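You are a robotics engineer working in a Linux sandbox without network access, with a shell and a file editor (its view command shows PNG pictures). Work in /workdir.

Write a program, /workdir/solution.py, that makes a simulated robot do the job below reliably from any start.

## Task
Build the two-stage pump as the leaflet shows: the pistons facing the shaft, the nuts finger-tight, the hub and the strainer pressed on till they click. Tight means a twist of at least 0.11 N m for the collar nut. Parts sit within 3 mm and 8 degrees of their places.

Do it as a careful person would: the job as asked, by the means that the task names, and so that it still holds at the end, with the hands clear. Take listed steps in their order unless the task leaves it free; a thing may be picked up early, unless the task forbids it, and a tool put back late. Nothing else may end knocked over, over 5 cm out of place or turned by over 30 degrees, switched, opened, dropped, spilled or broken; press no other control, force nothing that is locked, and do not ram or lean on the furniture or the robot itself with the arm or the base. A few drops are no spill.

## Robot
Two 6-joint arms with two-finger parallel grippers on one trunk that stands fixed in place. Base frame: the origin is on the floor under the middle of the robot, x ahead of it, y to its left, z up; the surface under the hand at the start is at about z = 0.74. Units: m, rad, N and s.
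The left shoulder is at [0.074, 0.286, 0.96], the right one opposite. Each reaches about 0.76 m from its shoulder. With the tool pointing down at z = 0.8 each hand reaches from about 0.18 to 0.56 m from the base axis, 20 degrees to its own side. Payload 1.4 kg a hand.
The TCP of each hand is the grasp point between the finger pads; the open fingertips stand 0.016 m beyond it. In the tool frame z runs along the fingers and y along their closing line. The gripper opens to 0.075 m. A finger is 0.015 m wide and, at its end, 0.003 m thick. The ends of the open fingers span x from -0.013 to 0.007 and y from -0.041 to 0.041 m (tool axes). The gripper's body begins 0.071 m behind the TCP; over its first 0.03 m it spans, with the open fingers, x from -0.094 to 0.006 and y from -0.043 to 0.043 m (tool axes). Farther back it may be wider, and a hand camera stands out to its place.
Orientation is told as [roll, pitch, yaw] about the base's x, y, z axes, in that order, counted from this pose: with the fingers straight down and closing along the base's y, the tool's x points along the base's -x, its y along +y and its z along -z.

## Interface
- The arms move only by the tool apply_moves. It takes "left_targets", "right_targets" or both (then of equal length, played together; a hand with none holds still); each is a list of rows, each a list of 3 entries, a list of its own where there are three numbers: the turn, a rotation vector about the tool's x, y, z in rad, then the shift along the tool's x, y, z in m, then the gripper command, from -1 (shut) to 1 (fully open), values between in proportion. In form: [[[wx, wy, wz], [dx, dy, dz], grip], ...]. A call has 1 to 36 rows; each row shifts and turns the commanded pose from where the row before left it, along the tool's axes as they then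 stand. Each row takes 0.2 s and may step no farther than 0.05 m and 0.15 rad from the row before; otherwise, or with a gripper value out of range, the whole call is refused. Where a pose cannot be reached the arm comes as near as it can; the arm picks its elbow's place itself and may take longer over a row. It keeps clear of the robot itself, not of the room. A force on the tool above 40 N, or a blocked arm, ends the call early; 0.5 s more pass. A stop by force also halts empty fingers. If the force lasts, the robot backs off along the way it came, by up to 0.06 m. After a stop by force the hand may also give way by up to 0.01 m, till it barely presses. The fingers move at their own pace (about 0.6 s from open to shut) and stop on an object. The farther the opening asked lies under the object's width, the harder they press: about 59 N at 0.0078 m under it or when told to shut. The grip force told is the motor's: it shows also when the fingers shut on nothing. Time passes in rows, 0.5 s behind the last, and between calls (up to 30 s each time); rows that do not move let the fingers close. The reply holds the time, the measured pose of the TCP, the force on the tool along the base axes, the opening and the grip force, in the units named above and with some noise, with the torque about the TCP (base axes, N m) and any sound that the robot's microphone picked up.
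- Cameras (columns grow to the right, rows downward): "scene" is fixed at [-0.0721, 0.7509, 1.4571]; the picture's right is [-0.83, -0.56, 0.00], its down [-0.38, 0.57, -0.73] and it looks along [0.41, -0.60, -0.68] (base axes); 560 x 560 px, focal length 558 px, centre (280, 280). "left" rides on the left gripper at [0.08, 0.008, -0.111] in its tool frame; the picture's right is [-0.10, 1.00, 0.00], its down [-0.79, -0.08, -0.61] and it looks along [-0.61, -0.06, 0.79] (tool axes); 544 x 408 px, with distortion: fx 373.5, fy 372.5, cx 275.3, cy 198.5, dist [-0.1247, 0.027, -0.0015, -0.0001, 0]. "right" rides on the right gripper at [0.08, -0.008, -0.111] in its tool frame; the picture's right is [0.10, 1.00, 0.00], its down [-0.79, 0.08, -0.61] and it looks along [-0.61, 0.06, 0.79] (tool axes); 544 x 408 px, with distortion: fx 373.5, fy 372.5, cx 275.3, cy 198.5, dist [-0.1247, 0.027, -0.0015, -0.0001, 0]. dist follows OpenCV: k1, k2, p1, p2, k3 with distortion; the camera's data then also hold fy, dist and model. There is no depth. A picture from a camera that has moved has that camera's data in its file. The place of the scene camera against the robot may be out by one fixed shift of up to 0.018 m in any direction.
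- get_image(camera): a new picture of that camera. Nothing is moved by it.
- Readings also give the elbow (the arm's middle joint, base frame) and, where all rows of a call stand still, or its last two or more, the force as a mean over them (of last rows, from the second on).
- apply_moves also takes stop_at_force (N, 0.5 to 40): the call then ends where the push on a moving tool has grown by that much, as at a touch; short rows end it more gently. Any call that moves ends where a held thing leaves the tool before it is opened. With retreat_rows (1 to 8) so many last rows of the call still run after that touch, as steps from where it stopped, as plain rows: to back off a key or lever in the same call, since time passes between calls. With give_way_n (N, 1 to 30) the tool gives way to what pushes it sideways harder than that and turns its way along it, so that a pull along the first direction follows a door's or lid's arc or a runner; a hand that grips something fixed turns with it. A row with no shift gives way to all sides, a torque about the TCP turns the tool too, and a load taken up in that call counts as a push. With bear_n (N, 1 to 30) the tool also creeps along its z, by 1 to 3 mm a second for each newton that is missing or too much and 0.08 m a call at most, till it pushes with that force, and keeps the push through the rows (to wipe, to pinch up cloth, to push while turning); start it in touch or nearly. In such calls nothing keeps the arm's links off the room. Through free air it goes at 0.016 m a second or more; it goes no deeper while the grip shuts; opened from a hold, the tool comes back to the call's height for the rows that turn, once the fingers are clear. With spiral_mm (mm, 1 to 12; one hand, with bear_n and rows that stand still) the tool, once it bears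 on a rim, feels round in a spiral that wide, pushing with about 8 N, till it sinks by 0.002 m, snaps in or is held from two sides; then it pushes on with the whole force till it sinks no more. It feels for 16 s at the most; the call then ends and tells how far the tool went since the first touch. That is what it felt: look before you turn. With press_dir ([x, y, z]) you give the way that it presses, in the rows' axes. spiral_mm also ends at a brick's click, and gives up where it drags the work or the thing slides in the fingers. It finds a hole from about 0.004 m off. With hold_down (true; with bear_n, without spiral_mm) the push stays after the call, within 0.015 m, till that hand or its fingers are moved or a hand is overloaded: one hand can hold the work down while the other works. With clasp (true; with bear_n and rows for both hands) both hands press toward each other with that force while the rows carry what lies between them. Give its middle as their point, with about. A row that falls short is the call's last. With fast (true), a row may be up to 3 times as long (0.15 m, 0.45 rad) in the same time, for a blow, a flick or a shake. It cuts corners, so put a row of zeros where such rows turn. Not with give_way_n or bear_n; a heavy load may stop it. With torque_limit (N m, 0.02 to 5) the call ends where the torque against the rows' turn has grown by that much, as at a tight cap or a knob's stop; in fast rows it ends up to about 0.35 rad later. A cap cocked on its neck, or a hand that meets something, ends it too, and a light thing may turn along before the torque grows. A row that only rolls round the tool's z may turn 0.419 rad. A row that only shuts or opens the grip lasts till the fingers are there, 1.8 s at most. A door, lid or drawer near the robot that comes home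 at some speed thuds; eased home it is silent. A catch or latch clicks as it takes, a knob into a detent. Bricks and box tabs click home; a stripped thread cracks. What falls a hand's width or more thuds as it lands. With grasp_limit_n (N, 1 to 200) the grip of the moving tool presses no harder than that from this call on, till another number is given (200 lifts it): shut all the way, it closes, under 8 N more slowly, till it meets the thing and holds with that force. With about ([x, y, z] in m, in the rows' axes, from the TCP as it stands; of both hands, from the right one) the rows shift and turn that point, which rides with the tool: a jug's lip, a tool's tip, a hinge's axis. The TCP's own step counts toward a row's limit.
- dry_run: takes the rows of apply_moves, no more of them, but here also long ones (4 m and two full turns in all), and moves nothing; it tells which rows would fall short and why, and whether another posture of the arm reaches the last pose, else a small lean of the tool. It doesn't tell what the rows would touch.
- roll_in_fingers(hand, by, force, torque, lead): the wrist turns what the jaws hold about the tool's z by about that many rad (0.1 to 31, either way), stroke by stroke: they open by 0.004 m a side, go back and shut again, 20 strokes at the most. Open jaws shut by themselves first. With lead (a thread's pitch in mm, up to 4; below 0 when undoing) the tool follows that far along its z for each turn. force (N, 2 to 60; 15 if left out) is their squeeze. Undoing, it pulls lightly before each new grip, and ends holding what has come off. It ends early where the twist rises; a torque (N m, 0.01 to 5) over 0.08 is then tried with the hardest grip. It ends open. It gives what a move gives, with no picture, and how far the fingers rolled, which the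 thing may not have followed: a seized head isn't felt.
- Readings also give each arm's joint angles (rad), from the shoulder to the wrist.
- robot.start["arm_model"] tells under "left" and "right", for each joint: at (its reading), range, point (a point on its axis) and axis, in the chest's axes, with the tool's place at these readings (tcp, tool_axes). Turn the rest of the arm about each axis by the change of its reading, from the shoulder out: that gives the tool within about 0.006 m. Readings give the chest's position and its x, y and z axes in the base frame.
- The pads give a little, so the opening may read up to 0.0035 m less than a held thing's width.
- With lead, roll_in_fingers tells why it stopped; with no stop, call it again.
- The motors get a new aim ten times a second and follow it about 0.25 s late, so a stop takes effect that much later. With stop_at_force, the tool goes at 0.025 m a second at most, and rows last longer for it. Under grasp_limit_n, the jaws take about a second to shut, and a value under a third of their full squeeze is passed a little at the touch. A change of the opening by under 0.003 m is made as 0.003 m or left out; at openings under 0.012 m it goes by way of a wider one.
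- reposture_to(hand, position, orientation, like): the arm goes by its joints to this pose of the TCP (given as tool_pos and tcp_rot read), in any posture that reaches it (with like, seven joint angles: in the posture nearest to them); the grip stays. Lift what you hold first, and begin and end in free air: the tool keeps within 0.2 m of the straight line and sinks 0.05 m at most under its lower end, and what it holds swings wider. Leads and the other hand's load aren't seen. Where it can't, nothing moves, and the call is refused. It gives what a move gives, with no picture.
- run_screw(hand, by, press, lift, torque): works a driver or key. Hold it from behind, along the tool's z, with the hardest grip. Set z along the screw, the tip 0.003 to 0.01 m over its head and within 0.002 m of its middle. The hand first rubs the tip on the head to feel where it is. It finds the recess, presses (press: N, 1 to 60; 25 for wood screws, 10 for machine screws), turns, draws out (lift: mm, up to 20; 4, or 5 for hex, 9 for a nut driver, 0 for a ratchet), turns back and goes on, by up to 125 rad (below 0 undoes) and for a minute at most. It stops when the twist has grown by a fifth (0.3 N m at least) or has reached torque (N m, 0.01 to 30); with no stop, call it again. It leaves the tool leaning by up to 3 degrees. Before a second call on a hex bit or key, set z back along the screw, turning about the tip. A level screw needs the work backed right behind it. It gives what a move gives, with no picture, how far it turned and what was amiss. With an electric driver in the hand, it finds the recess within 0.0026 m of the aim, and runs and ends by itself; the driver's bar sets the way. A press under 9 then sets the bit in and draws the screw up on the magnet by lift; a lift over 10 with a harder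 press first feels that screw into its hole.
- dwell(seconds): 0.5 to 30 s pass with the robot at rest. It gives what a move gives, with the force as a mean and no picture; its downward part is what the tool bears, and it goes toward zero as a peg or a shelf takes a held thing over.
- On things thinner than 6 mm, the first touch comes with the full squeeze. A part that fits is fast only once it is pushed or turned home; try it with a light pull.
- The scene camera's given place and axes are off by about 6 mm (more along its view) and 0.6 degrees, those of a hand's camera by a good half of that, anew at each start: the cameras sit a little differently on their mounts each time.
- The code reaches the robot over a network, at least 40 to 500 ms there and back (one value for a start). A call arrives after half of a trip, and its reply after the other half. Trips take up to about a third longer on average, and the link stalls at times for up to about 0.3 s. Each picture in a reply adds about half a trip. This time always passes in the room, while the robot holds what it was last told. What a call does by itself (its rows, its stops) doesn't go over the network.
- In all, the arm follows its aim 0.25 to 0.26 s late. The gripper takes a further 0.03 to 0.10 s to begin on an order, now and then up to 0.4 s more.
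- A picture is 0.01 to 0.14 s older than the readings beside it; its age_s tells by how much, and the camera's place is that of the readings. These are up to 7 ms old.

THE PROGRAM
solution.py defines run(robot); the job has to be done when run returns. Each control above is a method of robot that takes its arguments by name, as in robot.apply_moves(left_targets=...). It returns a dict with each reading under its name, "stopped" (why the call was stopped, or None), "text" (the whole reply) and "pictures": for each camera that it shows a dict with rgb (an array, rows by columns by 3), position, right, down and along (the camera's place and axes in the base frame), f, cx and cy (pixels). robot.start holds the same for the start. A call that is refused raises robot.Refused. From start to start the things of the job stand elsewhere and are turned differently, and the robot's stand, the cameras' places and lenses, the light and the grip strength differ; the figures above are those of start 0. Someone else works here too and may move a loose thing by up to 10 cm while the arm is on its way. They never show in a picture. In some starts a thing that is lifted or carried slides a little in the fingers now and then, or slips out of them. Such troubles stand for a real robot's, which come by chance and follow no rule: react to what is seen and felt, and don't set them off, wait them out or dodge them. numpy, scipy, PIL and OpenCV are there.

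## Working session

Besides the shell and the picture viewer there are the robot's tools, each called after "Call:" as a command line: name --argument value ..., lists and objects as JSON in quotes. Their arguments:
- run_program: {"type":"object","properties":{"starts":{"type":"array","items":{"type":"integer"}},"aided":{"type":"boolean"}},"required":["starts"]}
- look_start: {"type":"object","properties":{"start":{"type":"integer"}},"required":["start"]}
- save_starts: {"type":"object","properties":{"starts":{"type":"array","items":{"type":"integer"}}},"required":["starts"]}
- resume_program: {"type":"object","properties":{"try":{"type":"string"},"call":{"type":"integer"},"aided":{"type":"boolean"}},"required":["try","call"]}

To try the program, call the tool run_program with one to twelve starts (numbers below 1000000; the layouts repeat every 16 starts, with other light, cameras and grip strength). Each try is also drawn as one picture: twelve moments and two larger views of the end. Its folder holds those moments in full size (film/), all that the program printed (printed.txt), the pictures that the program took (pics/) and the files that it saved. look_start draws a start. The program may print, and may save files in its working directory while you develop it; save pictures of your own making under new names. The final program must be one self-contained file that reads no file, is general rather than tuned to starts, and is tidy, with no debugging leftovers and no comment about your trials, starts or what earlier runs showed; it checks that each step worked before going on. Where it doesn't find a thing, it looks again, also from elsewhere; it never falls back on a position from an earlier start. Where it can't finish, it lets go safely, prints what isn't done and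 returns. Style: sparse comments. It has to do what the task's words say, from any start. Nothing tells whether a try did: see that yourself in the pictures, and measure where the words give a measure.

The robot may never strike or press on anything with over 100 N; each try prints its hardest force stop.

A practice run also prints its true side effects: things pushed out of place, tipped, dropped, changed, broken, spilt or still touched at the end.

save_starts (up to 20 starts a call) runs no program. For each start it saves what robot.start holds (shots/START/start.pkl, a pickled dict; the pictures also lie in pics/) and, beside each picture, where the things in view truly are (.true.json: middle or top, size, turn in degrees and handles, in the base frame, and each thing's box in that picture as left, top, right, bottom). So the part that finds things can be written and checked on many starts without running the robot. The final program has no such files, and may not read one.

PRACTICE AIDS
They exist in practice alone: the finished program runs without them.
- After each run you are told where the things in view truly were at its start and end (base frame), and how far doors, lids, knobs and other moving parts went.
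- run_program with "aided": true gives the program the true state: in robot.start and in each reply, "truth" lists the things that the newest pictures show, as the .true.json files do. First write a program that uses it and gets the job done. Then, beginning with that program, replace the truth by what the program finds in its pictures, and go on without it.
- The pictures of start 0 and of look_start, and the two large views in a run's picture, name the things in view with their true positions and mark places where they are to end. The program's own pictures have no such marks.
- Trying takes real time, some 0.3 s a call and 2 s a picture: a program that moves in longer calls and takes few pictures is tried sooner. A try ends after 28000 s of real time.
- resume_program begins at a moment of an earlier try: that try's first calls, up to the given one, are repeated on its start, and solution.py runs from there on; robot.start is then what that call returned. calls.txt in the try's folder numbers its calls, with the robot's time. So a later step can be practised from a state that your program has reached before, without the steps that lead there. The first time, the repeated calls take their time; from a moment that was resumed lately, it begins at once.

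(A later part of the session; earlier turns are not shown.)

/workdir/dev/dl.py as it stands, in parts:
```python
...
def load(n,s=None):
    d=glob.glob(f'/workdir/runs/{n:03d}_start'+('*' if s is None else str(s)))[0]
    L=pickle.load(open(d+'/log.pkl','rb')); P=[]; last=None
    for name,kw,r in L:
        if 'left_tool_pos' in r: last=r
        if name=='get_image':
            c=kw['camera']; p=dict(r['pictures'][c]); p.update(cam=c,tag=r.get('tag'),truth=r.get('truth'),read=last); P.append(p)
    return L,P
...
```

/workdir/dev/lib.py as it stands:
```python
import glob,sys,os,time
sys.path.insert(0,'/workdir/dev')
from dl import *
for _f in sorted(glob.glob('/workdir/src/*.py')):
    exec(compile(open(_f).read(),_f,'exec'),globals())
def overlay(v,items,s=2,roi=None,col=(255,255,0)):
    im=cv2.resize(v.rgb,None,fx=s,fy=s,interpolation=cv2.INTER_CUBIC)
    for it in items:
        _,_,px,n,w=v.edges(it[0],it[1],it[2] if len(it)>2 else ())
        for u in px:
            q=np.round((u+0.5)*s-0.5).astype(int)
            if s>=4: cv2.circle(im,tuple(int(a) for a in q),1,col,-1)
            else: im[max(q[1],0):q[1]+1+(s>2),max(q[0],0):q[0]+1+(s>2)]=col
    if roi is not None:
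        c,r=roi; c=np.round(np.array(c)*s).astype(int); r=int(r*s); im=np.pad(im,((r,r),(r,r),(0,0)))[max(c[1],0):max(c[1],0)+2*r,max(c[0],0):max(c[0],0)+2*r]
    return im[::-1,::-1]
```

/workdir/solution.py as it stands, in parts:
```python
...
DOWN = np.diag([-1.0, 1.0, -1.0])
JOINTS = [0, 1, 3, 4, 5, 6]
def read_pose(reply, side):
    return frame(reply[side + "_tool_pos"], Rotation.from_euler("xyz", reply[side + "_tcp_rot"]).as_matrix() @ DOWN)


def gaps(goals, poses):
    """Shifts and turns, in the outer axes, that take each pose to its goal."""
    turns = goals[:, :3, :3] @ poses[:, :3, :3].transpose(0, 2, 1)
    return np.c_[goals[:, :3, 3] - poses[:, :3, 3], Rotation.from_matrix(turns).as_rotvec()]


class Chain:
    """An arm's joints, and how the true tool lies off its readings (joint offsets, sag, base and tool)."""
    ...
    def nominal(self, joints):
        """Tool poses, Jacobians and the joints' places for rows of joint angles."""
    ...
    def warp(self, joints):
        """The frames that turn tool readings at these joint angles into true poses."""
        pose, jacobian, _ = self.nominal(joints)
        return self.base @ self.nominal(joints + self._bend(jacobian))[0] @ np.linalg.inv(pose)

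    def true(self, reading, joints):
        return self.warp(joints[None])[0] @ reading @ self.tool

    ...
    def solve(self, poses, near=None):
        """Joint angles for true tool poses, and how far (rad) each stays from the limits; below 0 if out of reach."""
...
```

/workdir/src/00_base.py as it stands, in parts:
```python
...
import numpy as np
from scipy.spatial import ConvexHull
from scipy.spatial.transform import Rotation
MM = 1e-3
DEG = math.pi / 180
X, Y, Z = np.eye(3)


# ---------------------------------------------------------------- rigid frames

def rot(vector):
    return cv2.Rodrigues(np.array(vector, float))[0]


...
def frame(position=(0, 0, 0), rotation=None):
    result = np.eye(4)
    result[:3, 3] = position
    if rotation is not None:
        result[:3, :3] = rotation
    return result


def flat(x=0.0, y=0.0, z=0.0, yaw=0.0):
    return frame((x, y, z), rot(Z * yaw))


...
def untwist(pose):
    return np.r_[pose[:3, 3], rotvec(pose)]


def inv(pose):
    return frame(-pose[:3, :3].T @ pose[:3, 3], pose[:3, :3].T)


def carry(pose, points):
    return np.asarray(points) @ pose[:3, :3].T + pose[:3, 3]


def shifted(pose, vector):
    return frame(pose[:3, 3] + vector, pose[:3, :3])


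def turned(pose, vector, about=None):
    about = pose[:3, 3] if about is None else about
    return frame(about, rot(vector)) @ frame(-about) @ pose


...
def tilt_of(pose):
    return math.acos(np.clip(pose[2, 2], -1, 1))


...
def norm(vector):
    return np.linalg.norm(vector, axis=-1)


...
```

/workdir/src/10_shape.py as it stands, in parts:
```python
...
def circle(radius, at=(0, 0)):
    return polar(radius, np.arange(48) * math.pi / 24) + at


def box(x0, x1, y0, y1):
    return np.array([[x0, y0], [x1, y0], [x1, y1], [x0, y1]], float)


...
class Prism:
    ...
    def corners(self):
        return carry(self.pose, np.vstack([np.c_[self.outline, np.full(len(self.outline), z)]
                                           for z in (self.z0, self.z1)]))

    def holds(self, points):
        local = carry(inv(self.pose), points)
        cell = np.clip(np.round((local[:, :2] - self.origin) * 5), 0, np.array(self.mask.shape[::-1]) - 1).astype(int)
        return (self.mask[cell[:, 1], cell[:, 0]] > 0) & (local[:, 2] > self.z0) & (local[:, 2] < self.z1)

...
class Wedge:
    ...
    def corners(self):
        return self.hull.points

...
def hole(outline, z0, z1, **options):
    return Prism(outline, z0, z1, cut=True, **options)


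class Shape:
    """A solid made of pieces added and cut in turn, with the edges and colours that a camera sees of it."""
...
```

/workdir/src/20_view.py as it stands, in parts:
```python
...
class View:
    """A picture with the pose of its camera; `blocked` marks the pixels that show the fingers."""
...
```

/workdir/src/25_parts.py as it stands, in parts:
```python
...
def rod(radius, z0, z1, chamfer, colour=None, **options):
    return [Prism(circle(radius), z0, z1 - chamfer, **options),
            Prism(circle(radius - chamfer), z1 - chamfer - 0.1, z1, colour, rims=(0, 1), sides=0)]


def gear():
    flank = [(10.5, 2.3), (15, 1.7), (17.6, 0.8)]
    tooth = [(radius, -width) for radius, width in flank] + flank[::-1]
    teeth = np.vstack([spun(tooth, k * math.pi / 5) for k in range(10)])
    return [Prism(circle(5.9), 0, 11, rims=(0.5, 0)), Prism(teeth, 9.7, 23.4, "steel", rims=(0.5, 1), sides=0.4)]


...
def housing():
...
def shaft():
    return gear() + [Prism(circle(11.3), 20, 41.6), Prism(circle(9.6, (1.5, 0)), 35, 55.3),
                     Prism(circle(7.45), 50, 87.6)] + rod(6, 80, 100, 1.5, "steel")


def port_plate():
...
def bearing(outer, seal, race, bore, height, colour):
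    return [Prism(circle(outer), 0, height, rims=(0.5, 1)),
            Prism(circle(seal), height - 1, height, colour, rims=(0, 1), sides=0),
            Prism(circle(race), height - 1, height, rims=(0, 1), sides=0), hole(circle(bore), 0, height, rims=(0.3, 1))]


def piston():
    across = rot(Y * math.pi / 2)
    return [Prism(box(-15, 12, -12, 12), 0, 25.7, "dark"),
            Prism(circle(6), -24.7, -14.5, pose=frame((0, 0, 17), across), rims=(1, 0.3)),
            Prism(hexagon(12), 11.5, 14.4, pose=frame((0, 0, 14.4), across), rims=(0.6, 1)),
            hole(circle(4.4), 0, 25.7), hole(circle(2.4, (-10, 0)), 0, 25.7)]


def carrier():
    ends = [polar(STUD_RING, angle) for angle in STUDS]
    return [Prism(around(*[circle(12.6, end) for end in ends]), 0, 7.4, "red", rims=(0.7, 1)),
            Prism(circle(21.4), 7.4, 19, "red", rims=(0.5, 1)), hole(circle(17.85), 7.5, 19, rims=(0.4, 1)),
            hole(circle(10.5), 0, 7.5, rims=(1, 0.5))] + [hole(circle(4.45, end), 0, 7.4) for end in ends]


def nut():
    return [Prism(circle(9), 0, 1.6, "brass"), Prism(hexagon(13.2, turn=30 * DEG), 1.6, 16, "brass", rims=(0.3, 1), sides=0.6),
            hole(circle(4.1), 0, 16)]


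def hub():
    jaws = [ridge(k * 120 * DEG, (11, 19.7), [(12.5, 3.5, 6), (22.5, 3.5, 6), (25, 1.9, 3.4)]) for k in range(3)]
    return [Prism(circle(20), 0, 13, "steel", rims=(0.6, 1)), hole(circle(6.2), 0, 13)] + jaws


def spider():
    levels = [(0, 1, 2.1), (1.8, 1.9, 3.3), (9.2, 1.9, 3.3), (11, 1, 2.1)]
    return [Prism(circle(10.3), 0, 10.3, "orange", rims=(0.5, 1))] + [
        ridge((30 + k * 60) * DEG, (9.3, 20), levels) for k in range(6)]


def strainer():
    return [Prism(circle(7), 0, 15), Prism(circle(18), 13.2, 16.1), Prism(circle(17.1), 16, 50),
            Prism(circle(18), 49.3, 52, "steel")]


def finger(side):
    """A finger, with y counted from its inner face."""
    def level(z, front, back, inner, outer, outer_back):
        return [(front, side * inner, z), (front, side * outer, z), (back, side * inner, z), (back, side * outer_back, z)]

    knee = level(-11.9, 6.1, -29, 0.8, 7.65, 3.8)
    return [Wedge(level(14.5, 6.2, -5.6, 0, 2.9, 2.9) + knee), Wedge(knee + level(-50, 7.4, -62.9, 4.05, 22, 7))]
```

```bash
cd /workdir; cut -c1-330 runs/010_start14/printed.txt | head -64
```

```text
arrive 3.3 [-1.9  0.1  0.4 -5.2 -2.  -0.6] [-2.7, 1.7, -0.8]
still1 4.3 [-1.8 -0.1  0.4 -5.2 -2.  -0.6] [-2.5, 1.8, 0.4]
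still1 5.2 [-1.7 -0.1  0.4 -5.2 -2.  -0.6] [-2.4, 0.9, 0.2]
still1 6.2 [-1.7 -0.1  0.4 -5.2 -2.  -0.6] [-1.7, 1.1, -0.2]
still1 7.2 [-1.7 -0.1  0.4 -5.2 -2.  -0.6] [-1.0, 1.1, -0.4]
still10 9.9 [-1.6 -0.1  0.4 -5.2 -2.  -0.6] [-2.2, 1.7, -0.7]
still10 12.7 [-1.6 -0.1  0.4 -5.2 -2.  -0.6] [-1.1, 1.0, -0.3]
x0.5 13.6 [-1.7 -1.3  0.  -5.2 -2.  -0.6] [-1.8, 1.2, -1.6]
x0.5 14.6 [-0.7 -1.3  0.7 -5.2 -2.   1.4] [1.9, -0.5, 0.2]
x1 15.6 [-1.2 -1.5  0.4 -4.5 -0.2  1.4] [-3.2, 0.9, -0.8]
x2 16.5 [-0.8 -2.   0.1 -5.2 -2.   3.4] [-1.7, 1.0, -1.0]
x-0.5 17.5 [ 0.2 -1.7  0.5 -5.2 -2.   3.4] [-2.2, 0.8, -0.3]
x-0.5 18.4 [ 0.5 -2.   0.5 -5.2 -2.   3.4] [0.3, 0.4, 0.9]
x-1 19.4 [-0.6 -1.5 -0.8 -2.5  4.4  1.4] [-1.4, -0.6, -0.7]
x-2 20.5 [-0.8 -0.4 -1.5 -2.5  4.4  1.4] [3.2, -1.5, 0.9]
y0.5 21.5 [-1.2 -0.2 -1.9 -1.7  6.3  3.4] [2.8, -1.2, 0.2]
y0.5 22.4 [-1.  -0.1 -1.  -2.5  4.4  3.4] [1.1, 0.0, 0.0]
y1 23.4 [-0.8  0.2 -1.1 -2.5  4.4  6.4] [3.6, -2.2, -1.4]
y2 24.4 [-0.5  0.3 -0.4 -2.5  4.4  6.4] [2.6, -1.7, 0.4]
y-0.5 25.6 [-0.5  0.8 -0.4 -2.5  4.4  6.4] [1.5, -1.1, 0.3]
y-0.5 26.5 [ 0.4 -0.5  0.2 -4.5 -0.2  5.4] [-1.7, 1.1, -0.7]
y-1 27.5 [ 0.1 -0.6  0.3 -5.4  0.2  2.3] [-1.2, 0.9, -0.2]
y-2 28.5 [-0.4  0.6  0.2 -4.5 -0.2 -0.6] [-0.3, -0.1, 0.0]
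z0.5 29.4 [ 0.5  0.1  0.4 -6.  -3.9  0.4] [-2.0, 1.6, 0.2]
z0.5 30.4 [ 1.2  0.1  1.  -6.8 -5.7 -0.6] [1.8, -1.1, 0.5]
z1 31.4 [ 0.6 -0.2  0.8 -6.  -3.9 -0.6] [-0.2, 0.8, -0.9]
z2 32.3 [ 1.1  0.4  0.5 -6.  -3.9  1.4] [-1.8, 1.0, -0.5]
z-0.5 33.3 [ 0.8 -0.1  1.  -6.  -3.9 -0.6] [1.5, -1.1, -0.3]
z-0.5 34.3 [ 0.1  0.5  0.8 -4.5 -0.2 -0.6] [1.7, -0.3, 0.0]
z-1 35.2 [-0.3  0.6  1.1 -4.1  0.7 -0.6] [0.6, -0.8, 0.4]
z-2 36.2 [-0.7  0.9  1.3 -4.1  0.7 -0.6] [-1.5, 0.5, 0.1]
down5 37.6 [-0.5  0.3  2.3 -4.5 -0.2 -0.6] [-0.6, -0.3, 1.7]
down5 39.0 [-1.2  1.1  1.1 -3.7  1.7  0.4] [0.6, 0.4, 1.4]
down5 40.4 [-1.4  1.4  1.1 -3.7  1.7  1.4] [-0.1, 0.2, -0.2]
down5 41.7 [-1.2  0.2  0.9 -4.5 -0.2 -0.6] [-0.1, 0.4, 0.7]
down5 43.1 [ 0.2 -0.4  0.8 -5.2 -2.  -0.6] [1.1, 0.1, 1.3]
down5 44.5 [-0.7 -0.1  1.2 -4.5 -0.2 -0.6] [0.3, 0.4, -0.1]
stop3 50.0 [0.3575 0.1235 0.8009] cmd [0.3575 0.1238 0.785 ] [0.007, -0.002, -0.404] [2.1, -1.0, 3.7] stopped in row 17 (left hand): the force on the tool changed by as much as was asked; the commanded pose now lies on the row's line, as far along as the tool got ["stopped in row 17 (left hand): the force on the tool changed by 
still 51.0 [0.3574 0.1236 0.8009] cmd [0.3575 0.1238 0.785 ] [0.007, -0.002, -0.405] [1.5, -0.9, 2.1] None []
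still 52.0 [0.3574 0.1236 0.8009] cmd [0.3575 0.1238 0.785 ] [0.007, -0.002, -0.405] [1.8, -0.3, 2.8] None []
down2 52.9 [0.3575 0.1234 0.8004] cmd [0.3575 0.1238 0.783 ] [0.007, -0.002, -0.405] [-1.5, 2.1, 4.2] None []
down2 53.9 [0.3582 0.125  0.8001] cmd [0.3575 0.1238 0.781 ] [0.005, -0.005, -0.4] [2.6, -1.4, 9.0] None []
down2 54.9 [0.3579 0.1248 0.7998] cmd [0.3575 0.1238 0.779 ] [0.005, -0.009, -0.4] [1.2, -1.9, 11.5] None []
up3 55.8 [0.3577 0.1246 0.8004] cmd [0.3575 0.1238 0.782 ] [0.005, -0.009, -0.401] [3.0, -1.1, 6.9] None []
up3 56.8 [0.3573 0.1249 0.8013] cmd [0.3575 0.1238 0.785 ] [0.005, -0.007, -0.401] [-0.4, -0.2, -1.1] None []
up3 57.8 [0.3573 0.1243 0.8029] cmd [0.3575 0.1238 0.788 ] [0.005, -0.005, -0.4] [-1.1, -0.4, 0.1] None []
up3 58.8 [0.3571 0.1244 0.8056] cmd [0.3575 0.1238 0.791 ] [0.005, -0.004, -0.4] [-0.6, -0.4, -0.9] None []
up3 59.7 [0.357  0.1255 0.8089] cmd [0.3575 0.1238 0.794 ] [0.005, -0.005, -0.398] [1.3, -1.1, -0.8] None []
back 60.9 [0.358  0.1225 0.8593] cmd [0.3575 0.1238 0.86  ] [0.0, 0.004, -0.401] [0.8, 0.6, -0.6] None []
stop8 65.3 [0.3582 0.1226 0.801 ] cmd [0.3575 0.1238 0.785 ] [0.0, 0.0, -0.4] [-0.3, -0.2, 1.5] stopped in row 18 (left hand): the force on the tool changed by as much as was asked; the commanded pose now lies on the row's line, as far along as the tool got ["stopped in row 18 (left hand): the force on the tool changed by as muc
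still 66.2 [0.3582 0.1226 0.801 ] cmd [0.3575 0.1238 0.785 ] [0.0, 0.0, -0.4] [0.4, 0.6, 2.1] None []
still 67.2 [0.3582 0.1226 0.801 ] cmd [0.3575 0.1238 0.785 ] [0.0, 0.0, -0.4] [0.3, 0.6, 1.7] None []
down2 68.2 [0.3577 0.1218 0.8009] cmd [0.3575 0.1238 0.783 ] [0.0, 0.0, -0.401] [0.8, -2.1, 4.8] None []
down2 69.2 [0.3577 0.1218 0.8004] cmd [0.3575 0.1238 0.781 ] [0.0, 0.0, -0.401] [1.8, -1.0, 10.6] None []
down2 70.1 [0.3582 0.1228 0.7996] cmd [0.3575 0.1238 0.779 ] [0.0, 0.0, -0.399] [2.2, -0.2, 11.6] None []
up3 71.1 [0.3576 0.1221 0.8005] cmd [0.3575 0.1238 0.782 ] [0.0, 0.0, -0.402] [-0.7, 0.8, 5.2] None []
up3 72.0 [0.3579 0.1224 0.8011] cmd [0.3575 0.1238 0.785 ] [0.0, 0.0, -0.402] [-0.9, -0.1, 1.4] None []
up3 73.0 [0.3577 0.1228 0.8018] cmd [0.3575 0.1238 0.788 ] [0.0, 0.002, -0.402] [-0.1, -0.3, -1.0] None []
up3 74.0 [0.3576 0.1224 0.804 ] cmd [0.3575 0.1238 0.791 ] [0.002, 0.002, -0.402] [0.5, -1.2, -0.7] None []
up3 75.0 [0.3574 0.1226 0.8077] cmd [0.3575 0.1238 0.794 ] [0.0, 0.002, -0.402] [0.2, -0.1, -1.1] None []
back 76.1 [0.3586 0.1241 0.8579] cmd [0.3575 0.1238 0.86  ] [0.002, 0.004, -0.398] [-1.1, 0.2, 0.1] None []
bear5 80.0 [0.358  0.1238 0.8004] cmd [0.3575 0.1238 0.815 ] [0.0, 0.0, -0.398] [0.3, -0.5, 7.8] None []
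still 81.0 [0.358  0.1238 0.8004] cmd [0.3575 0.1238 0.815 ] [0.0, 0.0, -0.398] [0.4, -0.3, 7.1] None []
up3 82.0 [0.358  0.1238 0.8014] cmd [0.3575 0.1238 0.818 ] [0.0, 0.0, -0.398] [-0.1, -1.5, 1.2] None []
```

```bash
cd /workdir
python - <<'E'
s=open('src/10_shape.py').read()
s=s.replace('''    def holds(self, points):
        cell = np.clip((points - self.low)''','''    def skin(self, step):
        """Points all over the surface, about `step` mm apart."""
        cells = np.argwhere(self.voxels & ~binary_erosion(self.voxels))
        points = np.vstack([self.points, (cells - 0.5) * self.cell + self.low])
        boxes = ((points - self.low) / (step * MM)).astype(int) @ [1, 1000, 1000000]
        return points[np.unique(boxes, return_index=True)[1]]

    def holds(self, points):
        cell = np.clip((points - self.low)''')
open('src/10_shape.py','w').write(s)
s=open('src/00_base.py').read()
s=s.replace("from scipy.spatial import","from scipy.ndimage import binary_erosion, maximum_filter1d\nfrom scipy.spatial import")
s=s.replace('''X, Y, Z = np.eye(3)
''','''X, Y, Z = np.eye(3)
TABLE = 0.74


class Trouble(Exception):
    """Something went wrong in a step that may be tried again."""
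''')
open('src/00_base.py','w').write(s)
E
cat > src/40_arm.py <<'E'
# ---------------------------------------------------------------- an arm with its gripper and camera

SPAN = 0.075
TIP = 0.0155
STIFFNESS = 2000.0
FINGERS = {side: Shape(finger(side)) for side in (1, -1)}
FINGER_SKINS = {side: np.vstack([shape.skin(5), shape.points[shape.points[:, 2] > 0]]) for side, shape in FINGERS.items()}
BODY_SKIN = Shape([Prism(box(-94, 7, -46, 46), -101, -69), Prism(box(-78, 7, -30, 30), -70, -55),
                   Prism(circle(33, (-43, 0)), -220, -100), Prism(box(58, 104, -26, 26), -140, -95),
                   Prism(box(-20, 70, -20, 20), -150, -112)], step=8, cell=2).skin(8)


def finger_cloud(opening):
    return np.vstack([skin + Y * (side * opening / 2 + 0.0) + Z * MM for side, skin in FINGER_SKINS.items()])


def between(start, goal, step=0.03, angle=0.12):
    """Poses along the straight way to the goal."""
    gap = gaps(goal[None], start[None])[0]
    count = int(max(norm(gap[:3]) / step, norm(gap[3:]) / angle)) + 1
    return [turned(shifted(start, gap[:3] * k / count), gap[3:] * k / count) for k in range(1, count + 1)]


class Arm:
    def __init__(self, robot, side):
        self.robot, self.side, self.chain = robot, side, Chain(robot.start, side)
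        self._take(robot.start)
        self.command, self.grip, self.offset = self.reading, 1.0, np.eye(4)
        self.told_mount = self.mount = inv(self.reading) @ View(robot.start["pictures"][side]).told
        self.load = self.hold = None

    def _take(self, reply):
        side = self.side
        self.reply, self.reading = reply, read_pose(reply, side)
        self.joints = np.array(reply[side + "_joint angles"])[JOINTS]
        self.opening, self.force = reply[side + "_opening"], np.array(reply[side + "_wrist_force"])

    @property
    def pose(self):
        return self.offset @ self.chain.true(self.reading, self.joints)

    @property
    def aim(self):
        return self.offset @ self.chain.true(self.command, self.joints)

    def cloud(self):
        """Points on the hand and on what it holds, in the tool frame."""
        held = [carry(self.hold, self.load.kind.cloud)] if self.load else []
        return np.vstack([finger_cloud(self.opening), BODY_SKIN] + held)

    def move(self, aims, grips=None, joints=None, **options):
        """Plays a row for each aim (a true pose); tells whether all of them ran without a stop."""
        aims = inv(self.offset) @ np.array(aims)
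        if joints is None:
            joints, room = self.chain.solve(aims, self.joints)
            if room.min() < -0.08:
                raise Trouble(f"the {self.side} arm can't reach there")
        commands = np.linalg.inv(self.chain.warp(joints)) @ aims @ inv(self.chain.tool)
        rows, last = [], self.command
        for command, grip in zip(commands, grips or [self.grip] * len(commands)):
            for pose in between(last, command, 0.048, 0.145):
                step = untwist(inv(last) @ pose)
                rows.append((pose, [step[3:].round(6).tolist(), step[:3].round(6).tolist(), float(grip)]))
                last = pose
        for first in range(0, len(rows), 36):
            poses, targets = zip(*rows[first:first + 36])
            self._take(self.robot.apply_moves(**{self.side + "_targets": list(targets)}, **options))
            self.command, self.grip = poses[-1], targets[-1][2]
            if self.reply["stopped"] or "bear_n" in options:
                self.command = shifted(self.reading, -Z * max(self.force[2] - 2, 0) / STIFFNESS)
            if self.reply["stopped"]:
                return False
        return True

    def shift(self, vector, step=0.02, **options):
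        return self.move(between(self.aim, shifted(self.aim, vector), step), **options)

    def settle(self, goal, within=0.6 * MM, tries=6):
        """Works against the joints' friction till the readings put the tool at the goal."""
        for attempt in range(tries):
            gap = gaps(goal[None], self.pose[None])[0]
            if norm(gap[:3] * [1, 1, 0.4]) < within and norm(gap[3:]) < 12 * within:
                break
            lead = gaps(self.aim[None], self.pose[None])[0]
            if norm(gap[:3]) > 3.5 * MM or norm(gap[3:]) > 0.03:
                lead[2:] *= 0.5
                lead[:2] *= 0.5
                self.move(between(self.aim, turned(shifted(goal, lead[:3]), lead[3:]), 0.012, 0.08))
            else:
                gap *= 0.9 if attempt < 2 else 0.6
                self.move([turned(shifted(self.aim, gap[:3]), gap[3:])])

    def open(self, width, **options):
        self.move([self.aim], [min(2 * width / SPAN - 1, 1)], **options)

    def look(self):
        view = View(self.robot.get_image(camera=self.side)["pictures"][self.side])
        view.arm, view.joints, view.opening = self, self.joints, self.opening
        view.reading = view.told @ inv(self.told_mount)
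        self.place(view)
        return view

    def place(self, view):
        """Gives a view the camera pose that the present calibration implies, and masks the fingers in it."""
        view.pose = self.mount
        mask = np.zeros(view.rgb.shape[:2], np.uint8)
        for side, shape in FINGERS.items():
            for wedge in shape.pieces:
                pixels = view.pixels(wedge.corners() * MM + Y * side * view.opening / 2)
                cv2.fillConvexPoly(mask, cv2.convexHull(np.round(pixels).astype(np.int32)), 1)
        mask[285:] = 1
        view.blocked = cv2.dilate(mask, np.ones((5, 5), np.uint8)) > 0
        view.tool = self.offset @ self.chain.true(view.reading, view.joints)
        view.pose = view.tool @ self.mount

    def find_mount(self, views):
        """Finds how the camera really sits from the edges of the fingers."""
        sights = []
        for view in views:
            view.pose = self.told_mount
            view.blocked = np.zeros_like(view.blocked)
            view.blocked[290:] = True
            sights += [(view, shape, frame(Y * side * view.opening / 2), ()) for side, shape in FINGERS.items()]
        starts = [np.r_[0, 0, depth, 0, 0, 0] for depth in (0, 0.006, -0.006)]
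        fit = max((Fit(sights, self.told_mount, np.r_[0.002, 0.002, 0.005, [0.003] * 3], (22, 12, 8, 5, 3, 2), start)
                   for start in starts), key=lambda fit: fit.quality)
        self.mount = inv(fit.move) @ self.told_mount
        for view in views:
            self.place(view)
        return fit.quality

    def route(self, goal, relief):
        """Poses and joint angles of a way to the goal: straight up, over everything, straight down."""
        chain, start, cloud = self.chain, self.chain.true(self.command, self.joints), self.cloud()
        (last,), (room,) = chain.solve(goal)
        if room < -0.05:
            raise Trouble(f"the {self.side} arm can't reach there")
        first = chain.solve(start, self.joints)[0][0]
        for tuck in (0, 0.3, 0.6, 1):
            shares = np.linspace(0, 1, int(np.abs(last - first).max() / 0.06 + 20 * tuck) + 3)[:, None]
            joints = first + (last - first) * shares
            joints[:, 1:5] += tuck * np.sin(math.pi * shares) * ([0.25, 1.45, 1.2, 1.57] - joints[:, 1:5])
            poses = chain.warp(joints) @ chain.nominal(joints)[0] @ chain.tool
            poses[0], poses[-1] = start, goal
            rise = maximum_filter1d(np.maximum(relief.rise(poses, cloud, 14) + 0.01, 0), 3)
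            for k in range(len(rise)):
                rise = np.maximum(rise, rise[k] - 0.012 * np.abs(np.arange(len(rise)) - k))
            poses[:, 2, 3] += rise
            up, down = between(start, poses[0], 0.02), between(poses[-1], goal, 0.02)
            poses = np.array(up + list(poses) + [poses[-1]] + down)
            joints = np.vstack([[first] * len(up), joints, [last] * (len(down) + 1)])
            joints, room = chain.solve(poses, joints)
            if room.min() > -0.07:
                return poses, joints
        raise Trouble(f"the {self.side} arm finds no way there")

    def travel(self, goal, relief):
        self.offset = np.eye(4)
        poses, joints = self.route(goal, relief)
        if not self.move(poses, joints=joints) or norm(self.pose[:3, 3] - goal[:3, 3]) > 0.012:
            self.command = self.reading
            raise Trouble(f"the {self.side} arm didn't arrive")
E
cat > src/50_scene.py <<'E'
# ---------------------------------------------------------------- what stands on the table

class Kind:
    """A sort of part. It looks the same after a turn by `period` (0: round); the fingers take it where it is
    `width` wide, their tips `tip` above its foot, closing along any of `yaws`."""

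    def __init__(self, name, pieces, count, period, width, tip, yaws=range(0, 360, 10), centre=0.0, lies=None):
        self.name, self.count, self.period, self.lies = name, count, period * DEG, lies
        self.width, self.tip, self.yaws, self.centre = width * MM, tip * MM, np.array(yaws) * DEG, centre * MM
        self.shape = Shape(pieces, 1.2, 0.5)
        self.skin, self.cloud = self.shape.skin(0.9), self.shape.skin(4)
        self.height, self.radius = self.shape.high[2], norm(self.shape.hull[:, :2]).max()

    def grasp(self, yaw, pitch):
        """The tool pose in the part's frame; a positive pitch leans the hand toward its camera."""
        rotation = rot(Z * yaw) @ rot(-Y * pitch) @ DOWN
        crossing = np.r_[np.clip(6 * math.sin(pitch), -4, 4) * MM, 0, TIP]
        drop = (6 * MM - abs(crossing[0])) * abs(math.sin(pitch))
        return frame(np.r_[self.centre, 0, self.tip + drop] - rotation @ crossing, rotation)


IDLER = Kind("idler gear", gear() + rod(6, 20, 41.5, 1.5, "steel"), 1, 36, 12, 26)
SHAFT = Kind("drive shaft", shaft(), 1, 36, 15, 62, lies=(98.5, 20.5))
PLATE = Kind("port plate", port_plate(), 1, 360, 37, 9.5)
ECCENTRIC = Kind("eccentric bearing", bearing(20, 16.4, 12.6, 9.85, 13.8, "salmon"), 1, 0, 40, 3)
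PISTON = Kind("piston element", piston(), 3, 360, 24, 11, (0, 180), centre=-1)
CARRIER = Kind("bearing carrier", carrier(), 1, 120, 43, 10)
NUT = Kind("collar nut", nut(), 3, 60, 13, 4.5, range(30, 360, 60))
BEARING = Kind("shaft bearing", bearing(17.5, 14.8, 10.5, 7.7, 10.8, "dark"), 1, 0, 35, 4.5)
SPACER = Kind("bronze spacer", [Prism(circle(11.9), 0, 9.7, "brass", rims=(0.6, 1)),
                                hole(circle(7.8), 0, 9.7, rims=(0.3, 1))], 1, 0, 24, 3)
HUB = Kind("coupling hub", hub(), 1, 120, 40, 3.5)
STRAINER = Kind("suction strainer", strainer(), 1, 0, 35, 30, lies=(90, 18))
SPIDER = Kind("drive spider", spider(), 1, 60, 40, 4, range(0, 360, 60))
KINDS = [PLATE, CARRIER, SHAFT, STRAINER, IDLER, ECCENTRIC, HUB, SPIDER, BEARING, PISTON, SPACER, NUT]
HOUSING = Shape(housing(), 2.5, 1.0)
HOUSING_SKIN = HOUSING.skin(1.0)


class Part:
    def __init__(self, kind, pose):
        self.kind, self.pose, self.fitted = kind, pose, False

    @property
    def solid(self):
        return self.kind.shape, self.pose

    @property
    def middle(self):
        return carry(self.pose, self.kind.shape.middle)

    @property
    def upright(self):
        return tilt_of(self.pose) < 0.5


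class Relief:
    """The height of everything over the table. Where the hand is above it, it can also come and go straight up."""
    CELL, CORNER, SIZE = 1.5 * MM, np.array([-0.1, -0.8]), (740, 1070)

    def __init__(self, clouds=(), base=None):
        self.heights = np.full(self.SIZE, TABLE, np.float32) if base is None else base.heights.copy()
        for cloud in clouds:
            np.maximum.at(self.heights, self.cells(cloud), cloud[:, 2].astype(np.float32))
        self._grown = {}

    def cells(self, points):
        cell = np.clip((points[..., :2] - self.CORNER) / self.CELL, 0, np.array(self.SIZE) - 1).astype(np.int32)
        return cell[..., 0], cell[..., 1]

    def grown(self, margin):
        if margin not in self._grown:
            size = 2 * round(margin * MM / self.CELL) + 1
            self._grown[margin] = cv2.dilate(self.heights, cv2.getStructuringElement(cv2.MORPH_ELLIPSE, (size, size)))
        return self._grown[margin]

    def rise(self, poses, cloud, margin):
        """How far each pose would have to rise for the cloud to clear all that is within `margin` mm sideways."""
        heights, result = self.grown(margin), [np.zeros(0)]
        for first in range(0, len(poses), 200):
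            some = np.asarray(poses[first:first + 200], np.float32)
            points = cloud.astype(np.float32) @ some[:, :3, :3].transpose(0, 2, 1) + some[:, None, :3, 3]
            result.append((heights[self.cells(points)] - points[..., 2]).max(1))
        return np.concatenate(result)


def slab(x0, x1, y0, y1, height):
    grid = np.mgrid[x0:x1:MM, y0:y1:MM].reshape(2, -1).T
    return np.c_[grid, np.full(len(grid), height)]


class Scene:
    def __init__(self):
        self.pump, self.parts, self.fixtures = None, [], []
        self.ground = Relief([slab(-0.1, 0.135, -0.2, 0.2, 0.92)])

    def on_pump(self, x=0.0, y=0.0, z=0.0, yaw=0.0):
        return self.pump @ flat(x * MM, y * MM, z * MM, yaw)

    def loose(self, kind=None):
        return [part for part in self.parts if not part.fitted and kind in (None, part.kind)]

    def fitted(self, kind=None):
        return [part for part in self.parts if part.fitted and kind in (None, part.kind)]

    def solids(self, without=()):
        return [(HOUSING, self.pump)] + self.fixtures + [part.solid for part in self.parts if part not in without]

    def relief(self, without=()):
        return Relief([carry(self.pump, HOUSING_SKIN)] + [carry(part.pose, part.kind.skin) for part in self.parts
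                                                          if part not in without], self.ground)
E
cat > src/60_plan.py <<'E'
# ---------------------------------------------------------------- choosing arm, grasp and pose

PITCHES = np.array([0, 8, 16, 24, 32, 40, -12, -24]) * DEG
SLACK = 5 * MM


def grasps_of(part):
    """The tool poses, in the part's frame, at which the fingers close level on it, with their pitch against it."""
    kind = part.kind
    if part.upright:
        pairs = [(yaw, pitch) for pitch in PITCHES for yaw in kind.yaws]
    else:
        under = math.atan2(-part.pose[2, 1], -part.pose[2, 0])
        leans = np.arange(42, 95, 4) * DEG
        pairs = [(under, lean) for lean in leans] + [(under + math.pi, -lean) for lean in leans]
    return np.array([kind.grasp(*pair) for pair in pairs]), np.array(pairs)[:, 1]


def pitch_cost(pitch):
    return np.where(pitch < 0, 0.3 + (pitch / (22 * DEG)) ** 2, (pitch / (20 * DEG)) ** 2)


def strain(arm, poses, lift=0.0):
    """A cost for nearing the arm's limits at the poses and up to `lift` above them; infinite beyond them."""
    joints, room = arm.chain.solve(poses)
    able = np.flatnonzero(room > 0)
    if len(able) and np.any(lift):
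        raised = poses[able].copy()
        raised[:, 2, 3] += np.broadcast_to(lift, len(poses))[able]
        room[able] = np.minimum(room[able], arm.chain.solve(raised, joints[able])[1] + 0.04)
    awkward = 0.08 * joints[:, 5] ** 2 + 0.5 * (joints[:, 4] - 1.57) ** 2
    return np.where(room > 0, 4 * np.maximum(0.3 - room, 0) + awkward, np.inf)


def crowding(poses, opening, relief, leeway=0.0):
    """A cost for how near the hand comes to things at the poses; infinite where it would touch."""
    cost = np.where(relief.rise(poses, BODY_SKIN, 6) < leeway - 4 * MM, 0.0, np.inf)
    fingers = finger_cloud(opening)
    for margin, price in ((1.5, np.inf), (3, 1.5), (6, 0.6), (10, 0.2)):
        able = np.flatnonzero(np.isfinite(cost))
        cost[able[relief.rise(poses[able], fingers, margin) > leeway - 0.8 * MM]] += price
    return cost


def hand_cloud(opening):
    return np.vstack([finger_cloud(opening), BODY_SKIN])


class Plan:
    def __init__(self, cost, arm, part, grasp, goal):
        self.cost, self.arm, self.part, self.grasp, self.goal = cost, arm, part, grasp, goal


def pick_costs(arm, part, grasps, relief, others):
    kind, poses = part.kind, part.pose @ grasps
    cost = strain(arm, poses)
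    able = np.flatnonzero(np.isfinite(cost))
    cost[able] += crowding(poses[able], kind.width + 2 * SLACK, others)
    able = np.flatnonzero(np.isfinite(cost))
    cost[able[relief.rise(poses[able], hand_cloud(kind.width + 2 * SLACK), 0) > 0]] = np.inf
    able = np.flatnonzero(np.isfinite(cost))
    lift = others.rise(part.pose[None], kind.cloud, 14)[0]
    lift = np.maximum(relief.rise(poses[able], hand_cloud(kind.width + 4 * SLACK), 14), lift) + 0.014
    cost[able] += strain(arm, poses[able], lift) - strain(arm, poses[able])
    return cost


def plan_move(arms, scene, part, goals, leeway=0.0, banned=()):
    """The best way to take the part to any of the goals; the hand may let go up to `leeway` above it."""
    kind, best = part.kind, None
    grasps, pitches = grasps_of(part)
    relief, others = scene.relief(), scene.relief([part])
    goals = np.array(goals)
    entry = others.rise(goals, kind.cloud, 14)
    for arm in arms:
        picks = pick_costs(arm, part, grasps, relief, others) + pitch_cost(pitches)
        for plan in banned:
            if plan.arm is arm and plan.part is part:
                picks += 3.0 * (norm(gaps(grasps, plan.grasp[None])[:, 3:]) < 0.5)
        which, where = (index.ravel() for index in np.meshgrid(np.flatnonzero(np.isfinite(picks)), range(len(goals))))
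        if len(which) == 0:
            continue
        poses = goals[where] @ grasps[which]
        cost = picks[which] + strain(arm, poses, entry[where] + 0.014)
        for some in np.array_split(np.argsort(cost), len(cost) // 150 + 1):
            some = some[cost[some] < (best.cost if best else np.inf)]
            if len(some):
                total = cost[some] + crowding(poses[some], kind.width + 1.6 * SLACK, others, leeway)
                if total.min() < (best.cost if best else np.inf):
                    k = some[total.argmin()]
                    best = Plan(total.min(), arm, part, grasps[which[k]], goals[where[k]])
    return best
E
cat > mk <<'E'
#!/bin/bash
cd /workdir; python - "$@" <<'P'
import glob,sys
parts=[open(f).read().strip('\n') for f in sorted(glob.glob('src/*.py'))+['dev/%s.py'%a for a in sys.argv[1:]]]
s='\n\n\n'.join(parts)+'\n'; compile(s,'solution.py','exec'); open('solution.py','w').write(s); print(s.count('\n'),'lines')
P
E
chmod +x mk; cd dev; cat > t13.py <<'E'
from lib import *
class FR:
    def __init__(s,n): s.start=pickle.load(open(f'../shots/{n}/start.pkl','rb'))
import json
def truth_parts(T):
    out=[]
    for t in T:
        k=[k for k in KINDS if k.name==t['name']][0]; yaw=(t['yaw']+(90 if k in(PLATE,CARRIER) else 0))*DEG
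        R=rot(Z*yaw) if t['tilt']<45 else rot(Z*(yaw+math.pi/2))@rot(Y*t['tilt']*DEG)
        out.append(Part(k,frame(np.array(t['centre'])-R@k.shape.middle,R)))
        if t['tilt']<45: out[-1].pose[2,3]=t['foot_top_z'][0]
    return out
if __name__=='__main__':
    pumps=pickle.load(open('../tmp/pumps.pkl','rb'))
    for n in (14,7,10):
        r=FR(n); arms=[Arm(r,h) for h in('left','right')]; sc=Scene(); sc.pump=flat(*pumps[n][:2,3],TABLE)
        T={}
        for f in glob.glob(f'../shots/{n}/pics/*.true.json'):
            d=json.load(open(f)); d=d if isinstance(d,list) else d['things']
            for t in d: T[(t['name'],tuple(t['centre']))]=t
        sc.parts=truth_parts(T.values())
        for p in sc.parts:
            t=time.time(); k=p.kind; z={IDLER:22,SHAFT:22,PLATE:46,ECCENTRIC:64,PISTON:53,CARRIER:79,NUT:86,BEARING:86,SPACER:97,HUB:107,STRAINER:33,SPIDER:120}[k]
            xy=(40.7,-23.5) if k in(NUT,PISTON) else (-88,0) if k is STRAINER else (0,0)
            pl=plan_move(arms,sc,p,[sc.on_pump(*xy,z,y) for y in np.arange(0,6.28,k.period or .52)])
            print(n,k.name,p.middle.round(3),pl and (pl.arm.side,round(pl.cost,2),round(math.acos(-pl.grasp[2,2])/DEG)),round(time.time()-t,1))
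E
time python t13.py
```

```text
14 drive shaft [0.227 0.158 0.79 ] ('left', np.float64(0.05), 0) 0.3
14 idler gear [0.548 0.054 0.761] ('left', np.float64(1.48), 24) 0.2Traceback (most recent call last):
  File "/workdir/dev/t13.py", line 25, in <module>
    pl=plan_move(arms,sc,p,[sc.on_pump(*xy,z,y) for y in np.arange(0,6.28,k.period or .52)])
  File "/workdir/src/60_plan.py", line 76, in plan_move
    picks = pick_costs(arm, part, grasps, relief, others) + pitch_cost(pitches)
            ~~~~~~~~~~^^^^^^^^^^^^^^^^^^^^^^^^^^^^^^^^^^^
  File "/workdir/src/60_plan.py", line 64, in pick_costs
    cost[able] += strain(arm, poses[able], lift) - strain(arm, poses[able])
                  ~~~~~~^^^^^^^^^^^^^^^^^^^^^^^^
  File "/workdir/src/60_plan.py", line 25, in strain
    joints, room = arm.chain.solve(poses)
                   ~~~~~~~~~~~~~~~^^^^^^^
  File "/workdir/src/30_chain.py", line 81, in solve
    if np.abs(gap).max() < 1e-5:
       ~~~~~~~~~~~~~~~^^
    return umr_maximum(a, axis, None, out, keepdims, initial, where)
ValueError: zero-size array to reduction operation maximum which has no identity

real	0m2.110s
user	0m3.077s
sys	0m0.183s
```

```bash
cd /workdir; sed -i 's/if np.abs(gap).max() < 1e-5:/if np.abs(gap).max(initial=0) < 1e-5:/' src/30_chain.py; cd dev; sed -i 's/round(pl.cost,2)/round(float(pl.cost),2)/' t13.py; time python t13.py
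```

```text
14 drive shaft [0.227 0.158 0.79 ] ('left', 0.05, 0) 0.3
14 idler gear [0.548 0.054 0.761] ('left', 1.48, 24) 0.2
14 port plate [0.286 0.496 0.749] ('left', 0.6, 8) 0.2
14 eccentric bearing [ 0.397 -0.045  0.747] ('left', 0.07, 0) 0.4
14 piston element [ 0.461 -0.041  0.753] ('left', 0.67, 16) 0.1
14 piston element [ 0.32  -0.213  0.753] ('right', 2.03, 24) 0.1
14 piston element [ 0.549 -0.282  0.753] None 0.1
14 bearing carrier [0.502 0.439 0.75 ] ('left', 0.06, 0) 0.2
14 shaft bearing [0.545 0.093 0.745] ('left', 0.77, 0) 0.2
14 bronze spacer [ 0.284 -0.121  0.745] ('left', 0.04, 0) 0.5
14 drive spider [ 0.538 -0.023  0.745] ('right', 1.45, 24) 0.1
14 collar nut [ 0.352 -0.262  0.748] ('right', 2.23, 24) 0.1
14 collar nut [ 0.359 -0.11   0.748] ('left', 0.51, 8) 0.2
14 collar nut [ 0.55  -0.142  0.748] ('right', 2.27, 24) 0.1
14 coupling hub [0.55  0.253 0.752] ('left', 0.2, 8) 0.2
14 suction strainer [0.218 0.028 0.766] ('left', 0.0, 0) 0.4
7 drive shaft [ 0.558 -0.115  0.8  ] ('right', 3.63, 32) 0.2
7 idler gear [ 0.472 -0.144  0.771] ('right', 1.37, 8) 0.2
7 port plate [0.375 0.275 0.749] ('left', 2.81, 32) 0.2
7 eccentric bearing [ 0.345 -0.112  0.747] ('right', 0.41, 8) 0.4
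7 piston element [ 0.409 -0.293  0.753] None 0.1
7 piston element [ 0.303 -0.329  0.753] None 0.1
7 piston element [ 0.274 -0.219  0.753] None 0.1
7 bearing carrier [0.593 0.318 0.75 ] ('left', 2.6, 32) 0.2
7 shaft bearing [ 0.622 -0.303  0.745] ('right', 1.44, 24) 0.2
7 bronze spacer [ 0.443 -0.461  0.745] ('right', 0.64, 16) 0.3
7 drive spider [0.636 0.009 0.745] None 0.1
7 collar nut [ 0.572 -0.365  0.748] ('right', 3.54, 32) 0.1
7 collar nut [ 0.432 -0.382  0.748] ('right', 3.54, 32) 0.1
7 collar nut [ 0.644 -0.06   0.748] None 0.1
7 coupling hub [ 0.58  -0.415  0.752] ('right', 0.64, 16) 0.2
7 suction strainer [0.312 0.006 0.766] ('right', 0.0, 0) 0.4
10 drive shaft [0.631 0.097 0.79 ] ('left', 3.55, 32) 0.1
10 idler gear [0.477 0.145 0.771] ('left', 0.64, 16) 0.3
10 port plate [0.364 0.5   0.749] ('left', 1.11, 16) 0.2
10 eccentric bearing [ 0.481 -0.111  0.747] ('right', 1.8, 24) 0.3
10 piston element [ 0.431 -0.191  0.753] ('right', 3.97, 32) 0.1
10 piston element [ 0.324 -0.004  0.753] ('left', 2.53, 24) 0.1
10 piston element [ 0.315 -0.263  0.753] ('right', 4.14, 32) 0.1
10 bearing carrier [0.342 0.123 0.75 ] ('left', 0.66, 16) 0.2
10 shaft bearing [ 0.308 -0.165  0.745] ('left', 0.64, 16) 0.3
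10 bronze spacer [ 0.538 -0.344  0.745] ('right', 2.32, 24) 0.3
10 drive spider [ 0.571 -0.243  0.745] ('right', 2.63, 32) 0.1
10 collar nut [ 0.645 -0.157  0.748] ('right', 3.47, 32) 0.1
10 collar nut [ 0.637 -0.003  0.748] None 0.1
10 collar nut [ 0.525 -0.185  0.748] ('right', 3.37, 32) 0.1
10 coupling hub [ 0.607 -0.076  0.752] ('right', 2.73, 32) 0.1
10 suction strainer [0.501 0.442 0.766] ('left', 0.1, 0) 0.3
real	0m10.561s
user	0m16.242s
sys	0m0.158s
```

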